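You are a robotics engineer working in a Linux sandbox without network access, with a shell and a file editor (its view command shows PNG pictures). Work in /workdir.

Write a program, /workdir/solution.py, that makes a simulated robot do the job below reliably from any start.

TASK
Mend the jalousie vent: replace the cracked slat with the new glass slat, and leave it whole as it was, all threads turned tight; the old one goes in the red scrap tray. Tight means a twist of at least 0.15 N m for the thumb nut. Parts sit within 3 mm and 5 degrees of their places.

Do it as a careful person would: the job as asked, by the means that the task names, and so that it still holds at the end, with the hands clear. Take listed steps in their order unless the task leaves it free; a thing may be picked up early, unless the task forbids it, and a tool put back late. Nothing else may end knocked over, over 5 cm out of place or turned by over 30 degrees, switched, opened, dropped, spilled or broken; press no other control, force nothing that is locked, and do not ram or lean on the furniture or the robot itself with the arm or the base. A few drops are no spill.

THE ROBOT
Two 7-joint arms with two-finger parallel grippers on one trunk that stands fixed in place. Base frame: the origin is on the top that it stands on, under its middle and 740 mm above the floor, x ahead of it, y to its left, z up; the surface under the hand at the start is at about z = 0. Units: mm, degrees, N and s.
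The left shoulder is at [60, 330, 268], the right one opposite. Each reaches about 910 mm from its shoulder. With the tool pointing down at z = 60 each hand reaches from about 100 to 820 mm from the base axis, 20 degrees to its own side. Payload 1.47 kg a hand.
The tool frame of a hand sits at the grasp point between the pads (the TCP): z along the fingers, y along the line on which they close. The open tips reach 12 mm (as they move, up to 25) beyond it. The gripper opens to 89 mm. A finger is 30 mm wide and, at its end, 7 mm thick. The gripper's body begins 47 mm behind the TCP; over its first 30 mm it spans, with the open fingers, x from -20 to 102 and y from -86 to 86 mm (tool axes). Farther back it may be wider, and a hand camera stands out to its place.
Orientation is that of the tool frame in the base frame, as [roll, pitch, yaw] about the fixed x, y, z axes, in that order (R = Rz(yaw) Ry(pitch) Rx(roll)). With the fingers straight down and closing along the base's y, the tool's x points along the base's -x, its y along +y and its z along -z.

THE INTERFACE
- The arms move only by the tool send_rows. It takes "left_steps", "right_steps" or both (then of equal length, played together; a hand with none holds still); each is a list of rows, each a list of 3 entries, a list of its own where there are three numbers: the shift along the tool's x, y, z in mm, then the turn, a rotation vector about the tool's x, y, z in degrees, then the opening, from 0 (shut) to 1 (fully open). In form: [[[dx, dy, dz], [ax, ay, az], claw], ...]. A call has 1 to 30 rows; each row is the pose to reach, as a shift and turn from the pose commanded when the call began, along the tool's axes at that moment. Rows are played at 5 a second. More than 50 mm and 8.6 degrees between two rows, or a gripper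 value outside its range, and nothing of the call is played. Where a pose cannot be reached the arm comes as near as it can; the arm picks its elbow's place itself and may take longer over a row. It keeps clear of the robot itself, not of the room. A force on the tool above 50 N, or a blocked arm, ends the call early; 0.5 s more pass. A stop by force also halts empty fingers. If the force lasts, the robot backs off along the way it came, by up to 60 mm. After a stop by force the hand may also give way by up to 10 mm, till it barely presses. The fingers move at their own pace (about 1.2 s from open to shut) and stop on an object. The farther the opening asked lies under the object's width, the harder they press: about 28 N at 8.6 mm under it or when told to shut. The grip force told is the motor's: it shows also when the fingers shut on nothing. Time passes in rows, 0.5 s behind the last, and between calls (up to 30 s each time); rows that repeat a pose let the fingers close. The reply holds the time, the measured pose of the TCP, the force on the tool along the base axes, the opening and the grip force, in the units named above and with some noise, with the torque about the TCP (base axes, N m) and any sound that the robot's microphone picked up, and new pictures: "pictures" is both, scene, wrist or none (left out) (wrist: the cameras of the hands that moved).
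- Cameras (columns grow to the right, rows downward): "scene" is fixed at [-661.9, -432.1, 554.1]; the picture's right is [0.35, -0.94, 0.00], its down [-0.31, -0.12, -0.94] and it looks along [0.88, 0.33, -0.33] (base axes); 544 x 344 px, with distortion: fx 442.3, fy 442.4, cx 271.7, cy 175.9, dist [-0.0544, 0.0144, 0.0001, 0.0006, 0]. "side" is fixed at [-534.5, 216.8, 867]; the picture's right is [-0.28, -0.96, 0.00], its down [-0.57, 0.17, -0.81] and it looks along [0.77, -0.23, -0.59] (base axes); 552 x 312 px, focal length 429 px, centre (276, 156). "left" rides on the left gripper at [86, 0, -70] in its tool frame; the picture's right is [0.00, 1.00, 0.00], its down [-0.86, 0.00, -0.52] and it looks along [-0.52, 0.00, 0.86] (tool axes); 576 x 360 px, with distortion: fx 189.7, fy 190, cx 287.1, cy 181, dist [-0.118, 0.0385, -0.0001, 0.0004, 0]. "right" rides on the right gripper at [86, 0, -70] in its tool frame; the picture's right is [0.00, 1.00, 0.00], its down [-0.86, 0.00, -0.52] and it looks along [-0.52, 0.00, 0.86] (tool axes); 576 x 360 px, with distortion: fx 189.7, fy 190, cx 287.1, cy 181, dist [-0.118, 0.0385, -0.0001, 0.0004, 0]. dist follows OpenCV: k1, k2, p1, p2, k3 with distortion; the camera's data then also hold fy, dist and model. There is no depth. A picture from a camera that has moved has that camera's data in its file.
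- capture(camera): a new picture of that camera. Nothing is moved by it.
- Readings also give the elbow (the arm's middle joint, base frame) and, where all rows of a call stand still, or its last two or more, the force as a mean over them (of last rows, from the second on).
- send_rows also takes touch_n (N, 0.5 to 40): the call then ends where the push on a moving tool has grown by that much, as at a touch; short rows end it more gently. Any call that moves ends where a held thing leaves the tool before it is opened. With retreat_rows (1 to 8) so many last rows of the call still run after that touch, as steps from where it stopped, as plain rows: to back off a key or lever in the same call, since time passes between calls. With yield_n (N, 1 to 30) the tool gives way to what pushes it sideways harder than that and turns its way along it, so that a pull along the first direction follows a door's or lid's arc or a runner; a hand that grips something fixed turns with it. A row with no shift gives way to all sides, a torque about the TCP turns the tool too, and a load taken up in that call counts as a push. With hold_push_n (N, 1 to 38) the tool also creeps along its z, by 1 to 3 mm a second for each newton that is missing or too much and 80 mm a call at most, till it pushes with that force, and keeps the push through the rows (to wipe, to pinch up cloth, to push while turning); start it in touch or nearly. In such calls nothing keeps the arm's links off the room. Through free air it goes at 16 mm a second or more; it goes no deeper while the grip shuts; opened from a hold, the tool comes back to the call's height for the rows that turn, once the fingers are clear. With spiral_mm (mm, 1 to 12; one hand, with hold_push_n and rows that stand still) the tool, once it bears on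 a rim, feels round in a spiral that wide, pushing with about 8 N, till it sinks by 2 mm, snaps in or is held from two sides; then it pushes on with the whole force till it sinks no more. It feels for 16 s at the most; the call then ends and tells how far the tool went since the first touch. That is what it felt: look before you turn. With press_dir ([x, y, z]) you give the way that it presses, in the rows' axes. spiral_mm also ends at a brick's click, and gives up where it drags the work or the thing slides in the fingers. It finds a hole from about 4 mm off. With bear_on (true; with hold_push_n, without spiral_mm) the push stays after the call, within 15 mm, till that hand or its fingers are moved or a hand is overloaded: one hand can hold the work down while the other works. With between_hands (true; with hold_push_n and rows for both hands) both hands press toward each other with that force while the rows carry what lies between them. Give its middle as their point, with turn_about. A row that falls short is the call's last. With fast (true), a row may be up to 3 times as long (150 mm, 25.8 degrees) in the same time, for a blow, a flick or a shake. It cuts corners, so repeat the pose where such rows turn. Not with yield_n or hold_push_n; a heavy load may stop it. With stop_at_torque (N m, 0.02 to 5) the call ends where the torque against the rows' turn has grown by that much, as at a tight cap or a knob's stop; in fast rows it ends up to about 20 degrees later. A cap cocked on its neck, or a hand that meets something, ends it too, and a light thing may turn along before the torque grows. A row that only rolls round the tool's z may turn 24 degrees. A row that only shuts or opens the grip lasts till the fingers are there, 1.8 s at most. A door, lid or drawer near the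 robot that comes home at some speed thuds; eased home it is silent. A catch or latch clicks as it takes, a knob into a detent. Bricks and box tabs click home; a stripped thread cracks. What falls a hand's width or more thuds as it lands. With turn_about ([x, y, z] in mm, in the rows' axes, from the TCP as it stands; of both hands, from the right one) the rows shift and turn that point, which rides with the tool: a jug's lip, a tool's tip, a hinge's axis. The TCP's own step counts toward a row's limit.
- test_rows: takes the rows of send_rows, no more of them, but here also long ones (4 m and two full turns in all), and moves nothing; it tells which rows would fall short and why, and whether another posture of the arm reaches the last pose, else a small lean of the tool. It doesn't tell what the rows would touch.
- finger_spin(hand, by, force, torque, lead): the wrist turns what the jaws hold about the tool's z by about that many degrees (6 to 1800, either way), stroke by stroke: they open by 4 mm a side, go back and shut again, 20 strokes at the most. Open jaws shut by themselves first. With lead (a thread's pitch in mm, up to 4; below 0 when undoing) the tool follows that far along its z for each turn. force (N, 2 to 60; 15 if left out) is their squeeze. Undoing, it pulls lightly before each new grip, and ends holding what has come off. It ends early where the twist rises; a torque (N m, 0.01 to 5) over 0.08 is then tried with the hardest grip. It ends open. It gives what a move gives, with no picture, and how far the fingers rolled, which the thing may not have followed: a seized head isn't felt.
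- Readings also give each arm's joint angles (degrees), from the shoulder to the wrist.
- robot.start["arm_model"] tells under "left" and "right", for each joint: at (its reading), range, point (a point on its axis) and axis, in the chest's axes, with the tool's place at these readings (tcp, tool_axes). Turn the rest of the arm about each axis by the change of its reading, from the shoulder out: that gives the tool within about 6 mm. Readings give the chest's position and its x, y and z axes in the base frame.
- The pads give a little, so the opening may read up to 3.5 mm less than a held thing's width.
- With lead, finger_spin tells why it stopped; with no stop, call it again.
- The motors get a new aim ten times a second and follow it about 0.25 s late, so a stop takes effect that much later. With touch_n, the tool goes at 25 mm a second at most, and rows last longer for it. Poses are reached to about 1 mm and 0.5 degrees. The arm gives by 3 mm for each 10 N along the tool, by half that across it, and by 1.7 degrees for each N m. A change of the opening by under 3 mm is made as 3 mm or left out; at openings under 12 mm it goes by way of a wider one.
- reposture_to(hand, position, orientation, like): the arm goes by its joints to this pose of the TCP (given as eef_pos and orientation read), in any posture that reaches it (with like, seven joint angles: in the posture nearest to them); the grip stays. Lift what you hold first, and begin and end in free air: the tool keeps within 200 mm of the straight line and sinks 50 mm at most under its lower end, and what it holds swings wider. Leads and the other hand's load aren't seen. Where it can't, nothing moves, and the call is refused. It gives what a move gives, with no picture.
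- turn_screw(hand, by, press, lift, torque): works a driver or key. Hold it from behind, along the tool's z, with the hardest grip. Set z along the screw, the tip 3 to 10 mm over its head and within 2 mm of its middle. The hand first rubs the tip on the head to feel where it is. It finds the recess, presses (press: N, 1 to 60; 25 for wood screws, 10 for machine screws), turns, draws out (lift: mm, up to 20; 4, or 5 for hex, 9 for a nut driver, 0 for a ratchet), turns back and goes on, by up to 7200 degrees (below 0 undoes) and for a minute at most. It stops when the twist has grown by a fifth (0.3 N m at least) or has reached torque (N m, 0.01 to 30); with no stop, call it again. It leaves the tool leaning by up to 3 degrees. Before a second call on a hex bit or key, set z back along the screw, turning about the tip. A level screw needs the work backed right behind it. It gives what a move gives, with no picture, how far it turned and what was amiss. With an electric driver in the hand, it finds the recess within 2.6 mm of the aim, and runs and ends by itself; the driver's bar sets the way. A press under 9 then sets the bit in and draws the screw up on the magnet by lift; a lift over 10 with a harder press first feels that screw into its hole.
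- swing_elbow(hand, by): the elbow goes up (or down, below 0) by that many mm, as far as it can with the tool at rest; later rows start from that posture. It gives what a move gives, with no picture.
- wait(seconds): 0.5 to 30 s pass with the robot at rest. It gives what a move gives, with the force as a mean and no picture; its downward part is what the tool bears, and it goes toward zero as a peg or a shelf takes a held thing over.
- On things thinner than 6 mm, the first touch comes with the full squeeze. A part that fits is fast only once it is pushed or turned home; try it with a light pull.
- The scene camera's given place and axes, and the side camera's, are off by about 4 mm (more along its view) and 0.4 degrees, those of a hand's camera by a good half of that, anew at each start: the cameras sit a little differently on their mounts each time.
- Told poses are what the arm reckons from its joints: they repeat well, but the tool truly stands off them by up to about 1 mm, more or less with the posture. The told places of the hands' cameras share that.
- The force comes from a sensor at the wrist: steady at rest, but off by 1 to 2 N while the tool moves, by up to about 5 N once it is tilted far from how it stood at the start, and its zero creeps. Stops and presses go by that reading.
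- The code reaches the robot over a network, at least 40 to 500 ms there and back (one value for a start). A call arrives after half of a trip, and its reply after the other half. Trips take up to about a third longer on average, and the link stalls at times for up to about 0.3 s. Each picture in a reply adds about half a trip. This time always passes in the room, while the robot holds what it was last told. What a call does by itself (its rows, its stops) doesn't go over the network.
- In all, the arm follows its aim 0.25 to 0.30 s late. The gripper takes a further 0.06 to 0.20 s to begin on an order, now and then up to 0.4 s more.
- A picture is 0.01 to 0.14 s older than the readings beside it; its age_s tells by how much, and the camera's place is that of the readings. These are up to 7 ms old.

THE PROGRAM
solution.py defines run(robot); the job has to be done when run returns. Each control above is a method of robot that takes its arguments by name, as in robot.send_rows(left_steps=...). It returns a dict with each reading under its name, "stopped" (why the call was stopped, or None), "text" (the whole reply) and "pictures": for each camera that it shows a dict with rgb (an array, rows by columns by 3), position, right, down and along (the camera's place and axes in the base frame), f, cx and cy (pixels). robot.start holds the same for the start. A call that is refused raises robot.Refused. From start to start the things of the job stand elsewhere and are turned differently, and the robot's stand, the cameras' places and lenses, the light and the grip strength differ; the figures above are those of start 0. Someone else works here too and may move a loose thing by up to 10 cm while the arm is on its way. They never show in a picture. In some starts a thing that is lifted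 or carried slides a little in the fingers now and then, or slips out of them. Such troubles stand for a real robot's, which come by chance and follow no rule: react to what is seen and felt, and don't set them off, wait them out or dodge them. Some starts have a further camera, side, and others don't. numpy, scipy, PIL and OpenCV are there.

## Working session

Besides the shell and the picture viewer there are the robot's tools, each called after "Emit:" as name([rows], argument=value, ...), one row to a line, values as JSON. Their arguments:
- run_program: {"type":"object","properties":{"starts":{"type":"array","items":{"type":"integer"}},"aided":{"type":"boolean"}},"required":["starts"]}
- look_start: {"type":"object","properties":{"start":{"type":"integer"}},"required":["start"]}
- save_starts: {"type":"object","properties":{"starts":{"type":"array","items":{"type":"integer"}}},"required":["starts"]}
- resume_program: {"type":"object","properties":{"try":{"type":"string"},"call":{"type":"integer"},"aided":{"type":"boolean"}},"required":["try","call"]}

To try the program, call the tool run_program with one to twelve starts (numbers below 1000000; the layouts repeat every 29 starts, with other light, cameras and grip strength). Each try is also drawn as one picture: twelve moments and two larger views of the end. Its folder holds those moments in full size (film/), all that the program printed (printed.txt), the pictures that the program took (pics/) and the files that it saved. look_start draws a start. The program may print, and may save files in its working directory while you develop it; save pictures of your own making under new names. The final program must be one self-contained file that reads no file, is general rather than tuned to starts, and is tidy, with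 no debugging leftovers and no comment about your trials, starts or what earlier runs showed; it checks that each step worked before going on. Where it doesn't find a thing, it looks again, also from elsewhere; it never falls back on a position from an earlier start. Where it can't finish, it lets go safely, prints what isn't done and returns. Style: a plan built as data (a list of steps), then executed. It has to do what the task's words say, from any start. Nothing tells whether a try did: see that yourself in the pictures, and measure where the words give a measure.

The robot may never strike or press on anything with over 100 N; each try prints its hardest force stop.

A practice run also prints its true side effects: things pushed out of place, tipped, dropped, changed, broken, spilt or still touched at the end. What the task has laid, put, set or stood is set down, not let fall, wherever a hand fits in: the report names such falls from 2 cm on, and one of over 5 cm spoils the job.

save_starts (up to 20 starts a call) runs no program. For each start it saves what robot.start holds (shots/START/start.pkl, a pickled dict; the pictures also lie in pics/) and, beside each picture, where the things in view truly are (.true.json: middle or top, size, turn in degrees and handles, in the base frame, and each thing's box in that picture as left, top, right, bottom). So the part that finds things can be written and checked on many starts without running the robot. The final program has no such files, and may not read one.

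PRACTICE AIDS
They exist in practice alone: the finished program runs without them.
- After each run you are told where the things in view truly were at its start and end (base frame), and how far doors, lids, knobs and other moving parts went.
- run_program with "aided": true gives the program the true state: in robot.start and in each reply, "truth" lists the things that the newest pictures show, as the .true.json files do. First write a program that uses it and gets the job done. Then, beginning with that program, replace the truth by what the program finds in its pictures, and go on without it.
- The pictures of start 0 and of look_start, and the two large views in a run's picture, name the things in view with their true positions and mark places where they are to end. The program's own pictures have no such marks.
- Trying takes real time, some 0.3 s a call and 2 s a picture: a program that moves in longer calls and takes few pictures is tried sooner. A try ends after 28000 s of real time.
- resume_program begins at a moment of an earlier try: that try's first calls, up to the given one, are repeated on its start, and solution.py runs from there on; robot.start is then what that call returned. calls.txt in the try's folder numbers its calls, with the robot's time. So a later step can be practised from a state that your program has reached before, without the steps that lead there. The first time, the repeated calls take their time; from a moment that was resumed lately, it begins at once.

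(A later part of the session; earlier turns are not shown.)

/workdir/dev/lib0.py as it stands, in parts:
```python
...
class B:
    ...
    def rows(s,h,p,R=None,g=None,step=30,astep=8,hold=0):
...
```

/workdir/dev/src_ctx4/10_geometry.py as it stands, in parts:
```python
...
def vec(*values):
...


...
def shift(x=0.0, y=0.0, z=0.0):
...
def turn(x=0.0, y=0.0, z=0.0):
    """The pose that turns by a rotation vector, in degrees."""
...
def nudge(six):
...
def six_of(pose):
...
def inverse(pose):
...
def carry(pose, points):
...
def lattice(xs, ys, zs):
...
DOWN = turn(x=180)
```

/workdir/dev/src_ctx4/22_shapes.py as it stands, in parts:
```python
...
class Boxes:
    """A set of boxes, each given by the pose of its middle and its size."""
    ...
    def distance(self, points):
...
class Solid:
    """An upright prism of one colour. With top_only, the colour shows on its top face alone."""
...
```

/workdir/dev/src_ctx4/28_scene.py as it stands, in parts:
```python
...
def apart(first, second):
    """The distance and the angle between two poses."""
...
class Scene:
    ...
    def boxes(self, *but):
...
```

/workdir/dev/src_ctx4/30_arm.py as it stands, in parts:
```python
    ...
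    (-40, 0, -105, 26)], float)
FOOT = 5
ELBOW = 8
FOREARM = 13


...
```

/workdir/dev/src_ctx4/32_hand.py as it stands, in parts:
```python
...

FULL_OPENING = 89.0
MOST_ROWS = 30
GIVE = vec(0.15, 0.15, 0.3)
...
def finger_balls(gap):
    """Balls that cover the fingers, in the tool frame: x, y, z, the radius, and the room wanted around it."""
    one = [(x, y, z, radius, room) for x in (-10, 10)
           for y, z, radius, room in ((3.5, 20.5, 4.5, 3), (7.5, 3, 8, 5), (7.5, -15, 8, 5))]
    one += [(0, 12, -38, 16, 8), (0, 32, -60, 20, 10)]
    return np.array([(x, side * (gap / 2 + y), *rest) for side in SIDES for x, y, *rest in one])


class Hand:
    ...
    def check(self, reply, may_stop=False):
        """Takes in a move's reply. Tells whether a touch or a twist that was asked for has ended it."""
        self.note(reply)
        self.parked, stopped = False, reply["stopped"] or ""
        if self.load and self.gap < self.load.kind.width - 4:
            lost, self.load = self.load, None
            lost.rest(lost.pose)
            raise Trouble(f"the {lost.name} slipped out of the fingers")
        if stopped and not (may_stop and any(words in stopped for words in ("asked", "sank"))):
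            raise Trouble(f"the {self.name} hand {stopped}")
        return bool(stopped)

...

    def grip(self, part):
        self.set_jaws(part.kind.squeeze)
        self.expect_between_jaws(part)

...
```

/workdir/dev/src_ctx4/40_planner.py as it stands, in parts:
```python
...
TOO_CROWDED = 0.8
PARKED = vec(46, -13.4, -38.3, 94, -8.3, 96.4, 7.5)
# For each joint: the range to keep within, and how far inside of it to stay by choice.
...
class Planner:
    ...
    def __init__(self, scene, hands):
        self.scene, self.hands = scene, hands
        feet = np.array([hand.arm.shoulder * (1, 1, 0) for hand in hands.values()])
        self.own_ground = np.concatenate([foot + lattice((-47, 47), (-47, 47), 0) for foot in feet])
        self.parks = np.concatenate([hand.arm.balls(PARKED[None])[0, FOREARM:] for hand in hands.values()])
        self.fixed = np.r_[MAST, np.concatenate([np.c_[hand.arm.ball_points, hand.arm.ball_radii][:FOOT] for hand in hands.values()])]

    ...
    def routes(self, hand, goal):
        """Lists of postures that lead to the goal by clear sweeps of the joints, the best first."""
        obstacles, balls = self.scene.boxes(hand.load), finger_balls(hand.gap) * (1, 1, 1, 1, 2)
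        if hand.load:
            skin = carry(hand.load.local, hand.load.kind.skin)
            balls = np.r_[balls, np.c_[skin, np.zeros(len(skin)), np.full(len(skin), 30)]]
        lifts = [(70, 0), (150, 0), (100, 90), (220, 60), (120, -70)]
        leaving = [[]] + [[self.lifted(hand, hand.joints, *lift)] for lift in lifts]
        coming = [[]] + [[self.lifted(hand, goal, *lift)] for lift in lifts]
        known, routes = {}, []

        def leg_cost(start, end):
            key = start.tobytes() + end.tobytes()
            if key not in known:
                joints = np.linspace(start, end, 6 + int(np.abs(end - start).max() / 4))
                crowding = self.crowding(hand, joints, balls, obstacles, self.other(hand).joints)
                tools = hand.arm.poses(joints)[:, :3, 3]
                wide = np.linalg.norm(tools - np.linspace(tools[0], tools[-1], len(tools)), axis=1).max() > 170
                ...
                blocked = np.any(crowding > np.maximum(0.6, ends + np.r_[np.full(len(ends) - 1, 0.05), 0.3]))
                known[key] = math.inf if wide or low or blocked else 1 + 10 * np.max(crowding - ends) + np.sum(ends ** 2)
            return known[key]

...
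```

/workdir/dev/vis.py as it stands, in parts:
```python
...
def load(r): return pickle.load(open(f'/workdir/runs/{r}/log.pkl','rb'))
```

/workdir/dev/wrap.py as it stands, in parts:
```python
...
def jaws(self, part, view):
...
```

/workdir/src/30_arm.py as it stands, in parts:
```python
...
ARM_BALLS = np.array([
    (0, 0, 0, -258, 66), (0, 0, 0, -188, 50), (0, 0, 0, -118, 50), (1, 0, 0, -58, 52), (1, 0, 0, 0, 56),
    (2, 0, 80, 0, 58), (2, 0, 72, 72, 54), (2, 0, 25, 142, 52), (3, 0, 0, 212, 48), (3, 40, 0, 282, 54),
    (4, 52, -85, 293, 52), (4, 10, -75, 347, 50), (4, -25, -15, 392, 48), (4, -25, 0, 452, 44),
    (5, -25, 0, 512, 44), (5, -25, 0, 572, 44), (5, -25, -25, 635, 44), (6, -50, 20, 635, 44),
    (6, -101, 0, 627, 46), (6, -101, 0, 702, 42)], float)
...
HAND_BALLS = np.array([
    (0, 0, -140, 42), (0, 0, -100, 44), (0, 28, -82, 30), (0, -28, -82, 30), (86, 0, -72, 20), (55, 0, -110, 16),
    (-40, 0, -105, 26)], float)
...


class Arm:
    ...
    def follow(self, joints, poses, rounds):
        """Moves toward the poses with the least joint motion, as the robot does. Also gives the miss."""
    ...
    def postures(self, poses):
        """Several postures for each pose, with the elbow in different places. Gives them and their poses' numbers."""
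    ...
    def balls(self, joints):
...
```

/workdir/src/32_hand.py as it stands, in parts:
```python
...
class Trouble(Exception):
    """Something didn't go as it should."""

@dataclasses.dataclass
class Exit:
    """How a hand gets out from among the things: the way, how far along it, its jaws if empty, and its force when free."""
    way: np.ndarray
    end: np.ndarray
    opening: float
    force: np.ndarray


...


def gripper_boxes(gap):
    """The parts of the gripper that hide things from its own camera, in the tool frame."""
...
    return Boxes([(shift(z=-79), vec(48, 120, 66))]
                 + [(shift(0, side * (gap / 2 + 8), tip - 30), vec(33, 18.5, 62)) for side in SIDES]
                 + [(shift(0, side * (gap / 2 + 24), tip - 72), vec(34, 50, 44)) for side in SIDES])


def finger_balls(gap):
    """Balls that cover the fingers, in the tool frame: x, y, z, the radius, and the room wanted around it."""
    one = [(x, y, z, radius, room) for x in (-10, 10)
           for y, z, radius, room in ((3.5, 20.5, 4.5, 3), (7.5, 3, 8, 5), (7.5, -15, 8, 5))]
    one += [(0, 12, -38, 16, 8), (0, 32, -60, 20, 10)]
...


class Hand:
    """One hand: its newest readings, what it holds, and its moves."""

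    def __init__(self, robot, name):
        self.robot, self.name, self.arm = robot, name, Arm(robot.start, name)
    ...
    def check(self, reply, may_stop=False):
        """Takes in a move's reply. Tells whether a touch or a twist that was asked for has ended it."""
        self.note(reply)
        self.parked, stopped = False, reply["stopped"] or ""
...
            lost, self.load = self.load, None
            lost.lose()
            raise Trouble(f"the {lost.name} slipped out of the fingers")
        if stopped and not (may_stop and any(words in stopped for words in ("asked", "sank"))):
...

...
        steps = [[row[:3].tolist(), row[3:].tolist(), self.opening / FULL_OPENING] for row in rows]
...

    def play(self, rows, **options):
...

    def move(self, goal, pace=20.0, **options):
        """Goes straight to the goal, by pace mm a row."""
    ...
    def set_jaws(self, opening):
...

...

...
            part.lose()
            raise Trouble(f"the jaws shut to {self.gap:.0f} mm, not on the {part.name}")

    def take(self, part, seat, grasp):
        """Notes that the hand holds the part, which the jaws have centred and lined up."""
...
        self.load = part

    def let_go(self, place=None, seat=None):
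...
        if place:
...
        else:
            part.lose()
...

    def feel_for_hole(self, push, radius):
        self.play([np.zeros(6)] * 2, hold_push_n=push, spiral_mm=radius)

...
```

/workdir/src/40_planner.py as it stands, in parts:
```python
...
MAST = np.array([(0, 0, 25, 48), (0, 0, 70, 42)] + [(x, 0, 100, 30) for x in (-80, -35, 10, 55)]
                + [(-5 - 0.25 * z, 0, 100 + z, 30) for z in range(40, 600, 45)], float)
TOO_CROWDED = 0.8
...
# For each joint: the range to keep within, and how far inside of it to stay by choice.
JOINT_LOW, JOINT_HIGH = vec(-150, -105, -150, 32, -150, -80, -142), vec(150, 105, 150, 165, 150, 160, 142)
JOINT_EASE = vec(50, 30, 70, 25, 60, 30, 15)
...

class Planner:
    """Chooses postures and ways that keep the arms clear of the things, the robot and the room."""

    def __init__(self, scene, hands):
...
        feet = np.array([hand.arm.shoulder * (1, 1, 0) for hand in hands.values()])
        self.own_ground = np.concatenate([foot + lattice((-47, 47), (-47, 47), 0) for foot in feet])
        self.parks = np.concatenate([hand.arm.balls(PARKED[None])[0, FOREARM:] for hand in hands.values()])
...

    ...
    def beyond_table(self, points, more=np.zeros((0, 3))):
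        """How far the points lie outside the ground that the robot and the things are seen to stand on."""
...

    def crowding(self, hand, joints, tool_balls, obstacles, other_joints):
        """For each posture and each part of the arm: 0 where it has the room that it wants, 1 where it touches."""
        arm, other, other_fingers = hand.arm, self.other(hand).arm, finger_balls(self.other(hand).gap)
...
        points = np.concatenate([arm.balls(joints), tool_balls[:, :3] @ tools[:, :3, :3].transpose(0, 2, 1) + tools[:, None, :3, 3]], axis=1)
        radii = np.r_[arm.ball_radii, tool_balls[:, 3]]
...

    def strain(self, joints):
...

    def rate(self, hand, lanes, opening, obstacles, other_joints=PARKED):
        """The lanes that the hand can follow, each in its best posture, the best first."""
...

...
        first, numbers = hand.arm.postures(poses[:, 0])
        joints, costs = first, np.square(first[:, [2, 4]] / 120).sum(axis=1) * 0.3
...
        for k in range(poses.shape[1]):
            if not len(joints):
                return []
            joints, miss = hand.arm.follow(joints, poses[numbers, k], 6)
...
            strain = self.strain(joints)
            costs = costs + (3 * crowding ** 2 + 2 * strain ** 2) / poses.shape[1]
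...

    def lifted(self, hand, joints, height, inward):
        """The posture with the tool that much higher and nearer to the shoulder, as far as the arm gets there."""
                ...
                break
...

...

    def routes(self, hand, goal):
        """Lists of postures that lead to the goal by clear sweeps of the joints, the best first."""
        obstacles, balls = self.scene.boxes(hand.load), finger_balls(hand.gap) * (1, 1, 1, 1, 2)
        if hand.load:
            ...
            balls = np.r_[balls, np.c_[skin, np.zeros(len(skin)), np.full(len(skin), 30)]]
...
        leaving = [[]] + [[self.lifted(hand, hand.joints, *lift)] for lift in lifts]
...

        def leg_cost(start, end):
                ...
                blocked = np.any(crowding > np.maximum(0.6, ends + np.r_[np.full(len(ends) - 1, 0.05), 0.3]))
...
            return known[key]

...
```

```bash
cd /workdir && cp -r src dev/src_ctx4
cat > src/26_things.py <<'E'


# ---------------------------------------------------------------- the things of the job

FULL_OPENING = 89.0
PAD = 17.0


@dataclasses.dataclass(eq=False)
class Kind:
    """What a thing looks like and the room it takes. Its origin is at its foot."""
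    solids: list
    body: Boxes
    turns: int = 2
    snug: bool = True

    def __post_init__(self):
        self.alike = [turn(z=360 * k / self.turns) for k in range(self.turns)]
        self.skin = np.concatenate([
            carry(middle, lattice(*(np.linspace(-0.5, 0.5, 2 + int(length / 35)) * length for length in size)))
            for middle, size in self.body.boxes])


@dataclasses.dataclass(eq=False)
class Part(Kind):
    """A kind of thing that the hands move. A grasp is the tool's pose in the part's frame. The odd grasps are for
    a part that lies anyhow, and the rests are the leans that it may then be set down with, the best first."""
    size: tuple = ()
    slack: float = 18.0
    flips: bool = True
    reversing_cost: float = 0.0
    grasps: tuple = ()
    odd_grasps: tuple = ()
    rests: tuple = ()

    def __post_init__(self):
        super().__post_init__()
        self.middle = shift(z=self.size[2] / 2)
        self.alike += [alike @ shift(z=self.size[2]) @ DOWN for alike in self.alike if self.flips]

    def either_way(self, pose):
        """The poses that look the same as this one, each with its cost."""
        return [(pose @ alike, self.reversing_cost * (k > 0)) for k, alike in enumerate(self.alike)]

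    def width(self, grasp):
        return round(float(self.size[np.argmax(np.abs(grasp[:3, 1]))]), 1)

    def approach(self, grasp):
        return min(self.width(grasp) + self.slack, FULL_OPENING - 2)

    def squeeze(self, grasp):
        return self.width(grasp) - 9 if self.width(grasp) > 21 else 0.0


def block(length, width, top, x=0.0, y=0.0):
    return shift(x, y, top / 2), vec(length, width, top)


def grasp_at(height, offset=0.0, lean=0.0):
    """The tool's pose when the pads, leaning within the x-z plane, lie on the point at that height."""
    return shift(offset, 0, height) @ turn(y=lean) @ shift(z=PAD) @ DOWN


SIDES = (-1, 1)
STUD_OFFSET, STUD_TOP, POST_TOP, BAR_TOP, THREAD = 145.0, 107.0, 80.5, 92.5, 6.5
SLAT_SEATS = [shift(29.3 + 55 * k, 0, 44.3) @ turn(y=30.9) @ turn(z=90) @ shift(z=-37.5) for k in range(-2, 2)]
RAILS = ([block(320, 9.2, 46, y=83.4 * side) for side in SIDES]
         + [block(29.7, 152, 45.3, x=145.15 * side) for side in SIDES])
STUDS = [block(width, width, top, x=STUD_OFFSET * side) for side in SIDES for width, top in ((14, POST_TOP), (5, STUD_TOP))]
TRAY_WALLS = ([block(110, 185, 4)] + [block(4, 185, 35, x=53 * side) for side in SIDES]
              + [block(110, 4, 35, y=90.5 * side) for side in SIDES])
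BOARD = shift(y=-94) @ turn(x=60) @ shift(y=150), vec(422, 301, 3)

FRAME = Kind([Solid("white", *rail, top_only=True) for rail in RAILS], Boxes(RAILS + STUDS), turns=1)
HOLDER = Kind([], Boxes([block(70, 100, 34)]))
TRAY = Kind([Solid("red", *block(110, 185, 35))], Boxes(TRAY_WALLS))
LEAFLET = Kind([Solid("white", *BOARD)], Boxes([BOARD, block(420, 190, 6)]), turns=1)

NUT = Part(
    [Solid("yellow", shift(z=10), (27.7, 27.7, 11), sides=20)], Boxes([block(22, 22, 15.5)]), turns=12,
    size=(27.7, 27.7, 15.5), flips=False, grasps=(grasp_at(11),),
    odd_grasps=tuple(grasp_at(height, offset * side, lean * side) for side in SIDES for height, offset, lean in (
        (13, 0, 20), (16, 3, 45), (13, 3, 70), (7, 3, 110), (4, 3, 115), (5, 2, 135), (7, 0, 160))),
    rests=tuple(turn(y=lean) for lean in (0, -20, 20, -90, 90)))
BAR = Part(
    [Solid("brown", *block(320, 22, 12))], Boxes([block(320, 22, 12)]), snug=False,
    size=(320, 22, 12), reversing_cost=4.0, grasps=tuple(side @ grasp_at(10.5, 62) for side in (turn(), turn(z=180))),
    odd_grasps=tuple(across @ grasp_at(height, offset, lean) for across, height in ((turn(), 10.5), (shift(z=6) @ turn(x=90), 7))
                     for offset in (-100, -62, -20, 20, 62, 100) for lean in (0, math.copysign(25, offset))),
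    rests=tuple(turn(x=lean) for lean in (0, -45, 45)))
SLAT = Part(
    [Solid("glass", *block(150, 6, 75))], Boxes([block(150, 6, 75)]), size=(150, 6, 75), slack=12.0,
    grasps=tuple(grasp_at(64, offset, lean) for offset in (0, -25, 25, -45, 45)
                 for lean in (0, -20, 20, -40, 40, -55, 55) if offset * lean >= 0),
    odd_grasps=tuple(grasp_at(height, offset * side, lean * side) for side in SIDES for height, offset, leans in (
        (64, 45, (-20, -40)), (66, 66, (-25, 0, 25, 45, 65, 90, 115)), (37.5, 66, (45, 70, 90))) for lean in leans)
    + tuple(shift(z=37.5) @ turn(x=90) @ grasp_at(height, offset, lean) for offset in (-64, -35, 0, 35, 64)
            for height, lean in ((0, 0), (-6, 0), (-3, -25), (-3, 25))),
    rests=(turn(x=90), turn(x=-90), turn(x=50), turn(x=-50), turn(x=50) @ turn(y=90), turn(x=50) @ turn(y=-90)))


class Thing:
    """A thing, which lies on the table or rides on its bearer: another thing or a hand. Unless found, it has no pose."""

    def __init__(self, name, kind, local=None, bearer=None):
        self.name, self.kind, self.local, self.bearer, self.place, self.last_seen = name, kind, local, bearer, None, None

    @property
    def pose(self):
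        if self.bearer is None:
            return self.local
        return None if self.bearer.pose is None else self.bearer.pose @ self.local

    @property
    def grasp(self):
        return inverse(self.local)

    def rest(self, pose, bearer=None, place=None):
        self.local, self.bearer, self.place = pose if bearer is None else inverse(bearer.pose) @ pose, bearer, place

    def lose(self):
        self.last_seen = self.pose
        self.rest(None)
E
python3 - <<'P'
import re
p='/workdir/src/32_hand.py'; s=open(p).read()
s=s.replace("FULL_OPENING = 89.0\n","")
s=s.replace('''def gripper_boxes(gap):
    """The parts of the gripper that hide things from its own camera, in the tool frame."""
    tip = 25 - 13 * np.clip((gap - 45) / 44, 0, 1) ** 2
''','''def finger_tip(gap):
    return 25 - 13 * np.clip((gap - 45) / 44, 0, 1) ** 2


def gripper_boxes(gap):
    """The parts of the gripper that hide things from its own camera, in the tool frame."""
    tip = finger_tip(gap)
''')
s=s.replace('''    return np.array([(x, side * (gap / 2 + y), *rest) for side in SIDES for x, y, *rest in one])''',
'''    return np.array([(x, side * (gap / 2 + y), z + finger_tip(gap) - 25, *rest) for side in SIDES for x, y, z, *rest in one])''')
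s=s.replace('''        if self.load and self.gap < self.load.kind.width - 4:
            lost, self.load = self.load, None
            lost.rest(lost.pose)
''','''        if self.load and self.gap < self.load.kind.width(self.load.grasp) - 4:
            lost, self.load = self.load, None
            lost.lose()
''')
s=s.replace('''    def play(self, rows, **options):
        steps = [[row[:3].tolist(), row[3:].tolist(), self.opening / FULL_OPENING] for row in rows]
        return self.check(self.robot.send_rows(**{f"{self.name}_steps": steps}, **options), may_stop=bool(options))
''','''    def send(self, rows, **options):
        steps = [[row[:3].tolist(), row[3:].tolist(), self.opening / FULL_OPENING] for row in rows]
        return self.robot.send_rows(**{f"{self.name}_steps": steps}, **options)

    def play(self, rows, **options):
        """Plays the rows. If they fall short, it goes back, so that the arm stands where it was told to."""
        reply = self.send(rows, **options)
        if "out of reach" in reply["text"] and not reply["stopped"]:
            self.check(self.send([six_of(inverse(nudge(rows[-1])) @ nudge(row)) for row in rows[-2::-1] + [np.zeros(6)]]))
            raise Trouble(f"the {self.name} arm falls short")
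        return self.check(reply, may_stop=bool(options))
''')
a=s.index("    def grip(self, part):"); b=s.index("    def feel_for_hole")
s=s[:a]+'''    def feels(self, part, grasp):
        return abs(self.gap - part.kind.width(grasp)) < 3.5

    def expect_between_jaws(self, part, grasp):
        if not self.feels(part, grasp):
            part.lose()
            raise Trouble(f"the jaws shut to {self.gap:.0f} mm, not on the {part.name}")

    def take(self, part, seat, grasp):
        """Notes that the hand holds the part, which the jaws have centred and lined up."""
        along, _, deeper = (inverse(self.pose) @ seat @ grasp)[:3, 3]
        part.rest(self.pose @ shift(along, 0, deeper) @ inverse(grasp), self)
        self.load = part

    def let_go(self, place=None, seat=None):
        """Opens the jaws. Without a place, the part has to be found again."""
        part, opening = self.load, self.load.kind.approach(self.load.grasp)
        self.load = None
        if place:
            part.rest(seat, place.base, place)
        else:
            part.lose()
        self.set_jaws(opening)

'''+s[b:]
open(p,'w').write(s)

p='/workdir/src/40_planner.py'; s=open(p).read()
s=s.replace("PARKED = vec(46, -13.4, -38.3, 94, -8.3, 96.4, 7.5)","PARKED = vec(-55, -16, 47, 94, 11.5, 97, -8.5)")
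s=s.replace("TOO_CROWDED = 0.8\n","TOO_CROWDED = 0.8\n# The robot keeps its own parts that much further apart.\nGUARD = 22.0\n")
a=s.index("@dataclasses.dataclass\nclass Lane"); b=s.index("class Planner")
s=s[:a]+'''@dataclasses.dataclass
class Lane:
    """The tool's way in to a part's seat. It waits depth mm out along the way, which is given in the seat's frame."""
    seat: np.ndarray
    grasp: np.ndarray
    local_way: np.ndarray
    depth: float
    cost: float = 0.0
    sweep: float = 0.0
    joints: np.ndarray = None

    @property
    def way(self):
        return self.seat[:3, :3] @ self.local_way

    def out(self, distance):
        return self.seat @ shift(*self.local_way * distance)

    def tool(self, distance):
        return self.out(distance) @ self.grasp

    def poses(self):
        """The poses that the tool passes, from where it waits to the ends of its rolls at the seat."""
        rolls = (-0.25, -0.5, -0.25, 0, 0.25, 0.5) if self.sweep else ()
        return ([self.tool(self.depth * share) for share in (1, 0.5, 0)]
                + [self.tool(0) @ turn(z=self.sweep * share) for share in rolls])


def beyond_balls(points, balls):
    return (spatial.distance.cdist(points.reshape(-1, 3), balls[:, :3]) - balls[:, 3]).min(axis=1).reshape(points.shape[:-1])


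'''+s[b:]
s=s.replace('''        self.scene, self.hands = scene, hands
''','''        self.scene, self.hands, self.shunned = scene, hands, []
''')
s=s.replace('''        self.fixed = np.r_[MAST, np.concatenate([np.c_[hand.arm.ball_points, hand.arm.ball_radii][:FOOT] for hand in hands.values()])]''',
'''        self.fixed = np.concatenate([MAST] + [np.c_[hand.arm.ball_points, hand.arm.ball_radii + GUARD][:FOOT] for hand in hands.values()])''')
a=s.index("    def crowding("); b=s.index("    def lifted(")
s=s[:a]+'''    def crowding(self, hand, joints, tool_balls, obstacles, other_joints):
        """For each posture and each part of the arm: 0 where it has the room that it wants, 1 where it touches."""
        arm, other, other_fingers = hand.arm, self.other(hand).arm, finger_balls(self.other(hand).gap)
        tools, links = arm.poses(joints), len(ARM_BALLS)
        points = np.concatenate([arm.balls(joints), tool_balls[:, :3] @ tools[:, :3, :3].transpose(0, 2, 1) + tools[:, None, :3, 3]], axis=1)
        radii = np.r_[arm.ball_radii, tool_balls[:, 3]]
        room = np.r_[[40] * links, [15] * len(HAND_BALLS), tool_balls[:, 4]]
        others = np.r_[np.c_[other.balls(other_joints[None])[0], other.ball_radii + np.r_[[GUARD] * links, [8] * len(HAND_BALLS)]],
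                       np.c_[carry(other.poses(other_joints[None])[0], other_fingers[:, :3]), other_fingers[:, 3] + 12], MAST]
        free = obstacles.distance(points) - 12 * (np.arange(len(radii)) < links)
        free = np.min([free, points[..., 2] + 3, beyond_balls(points, others)], axis=0)
        free[:, FOREARM:] = np.minimum(free[:, FOREARM:], beyond_balls(points[:, FOREARM:], self.fixed))
        beyond = self.beyond_table(points, self.parks)
        beyond = np.c_[(beyond + radii - 10)[:, ELBOW:WRIST] / 60, beyond[:, WRIST:] / 90].max(axis=1)
        return np.maximum(np.c_[(1 - (free - radii) / room)[:, FOOT:], beyond], 0)

    def strain(self, joints):
        """For each posture: 0 where it is easy, 1 or more where a joint is too near its end or the wrist too straight."""
        near_end = 1 - np.minimum(joints - JOINT_LOW, JOINT_HIGH - joints) / JOINT_EASE
        return np.maximum(np.c_[near_end, 1.3 - np.abs(joints[:, 5]) / 25], 0).max(axis=1)

    def rate(self, hand, lanes, opening, obstacles, other_joints=PARKED):
        """The lanes that the hand can follow, each in its best posture, the best first."""
        lanes = [lane for lane in lanes if (lane.seat @ lane.grasp)[2, 2] < 0.1]
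        rated = [lane for k in range(0, len(lanes), 300)
                 for lane in self.rate_some(hand, lanes[k:k + 300], finger_balls(opening), obstacles, other_joints)]
        return sorted(rated, key=lambda lane: lane.cost)

    def rate_some(self, hand, lanes, fingers, obstacles, other_joints):
        poses = np.array([lane.poses() for lane in lanes])
        first, numbers = hand.arm.postures(poses[:, 0])
        joints, costs = first, np.square(first[:, [2, 4]] / 120).sum(axis=1) * 0.3
        for shunned in (posture for whose, posture in self.shunned if whose is hand):
            costs = costs + 2 * np.exp(-np.abs(first - shunned).mean(axis=1) / 15)
        for k in range(poses.shape[1]):
            if not len(joints):
                return []
            joints, miss = hand.arm.follow(joints, poses[numbers, k], 6)
            crowding = self.crowding(hand, joints, fingers, obstacles, other_joints).max(axis=1)
            strain = self.strain(joints)
            costs = costs + (3 * crowding ** 2 + 2 * strain ** 2) / poses.shape[1]
            able = (miss < 1) & (crowding < TOO_CROWDED) & (strain < 1)
            first, numbers, joints, costs = first[able], numbers[able], joints[able], costs[able]
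        best = {numbers[i]: i for i in np.argsort(-costs)}
        return [dataclasses.replace(lanes[k], cost=lanes[k].cost + costs[i], joints=first[i]) for k, i in best.items()]

'''+s[b:]
s=s.replace("lifts = [(70, 0), (150, 0), (100, 90), (220, 60), (120, -70)]","lifts = [(35, 0), (70, 0), (150, 0), (100, 90), (220, 60), (120, -70)]")
s=s.replace('''                known[key] = math.inf if wide or low or blocked else 1 + 10 * np.max(crowding - ends) + np.sum(ends ** 2)
''','''                cost = 1 + 10 * np.max(crowding - ends) + np.sum(ends ** 2) + (self.hazard(tools) if hand.load else 0)
                known[key] = math.inf if wide or low or blocked else cost
''')
s=s.replace('''    def routes(self, hand, goal):''','''    def hazard(self, path):
        """How much harm a part could come to on this path: it is best carried low, and not over the vent's opening."""
        across = np.abs(carry(inverse(self.scene.frame.pose), path)[:, :2])
        return path[:, 2].max() / 100 + 2 * np.mean(np.all(across < (135, 100), axis=1))

    def routes(self, hand, goal):''')
s=s.replace("obstacles, balls = self.scene.boxes(hand.load), finger_balls","obstacles, balls = self.scene.boxes(hand.load), finger_balls")
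open(p,'w').write(s)

p='/workdir/src/30_arm.py'; s=open(p).read()
s=s.replace("FOOT = 5\nELBOW = 8\nFOREARM = 13\n","FOOT, ELBOW, FOREARM, WRIST = 5, 8, 13, 17\n")
open(p,'w').write(s)
P
```

```text
(no output)
```

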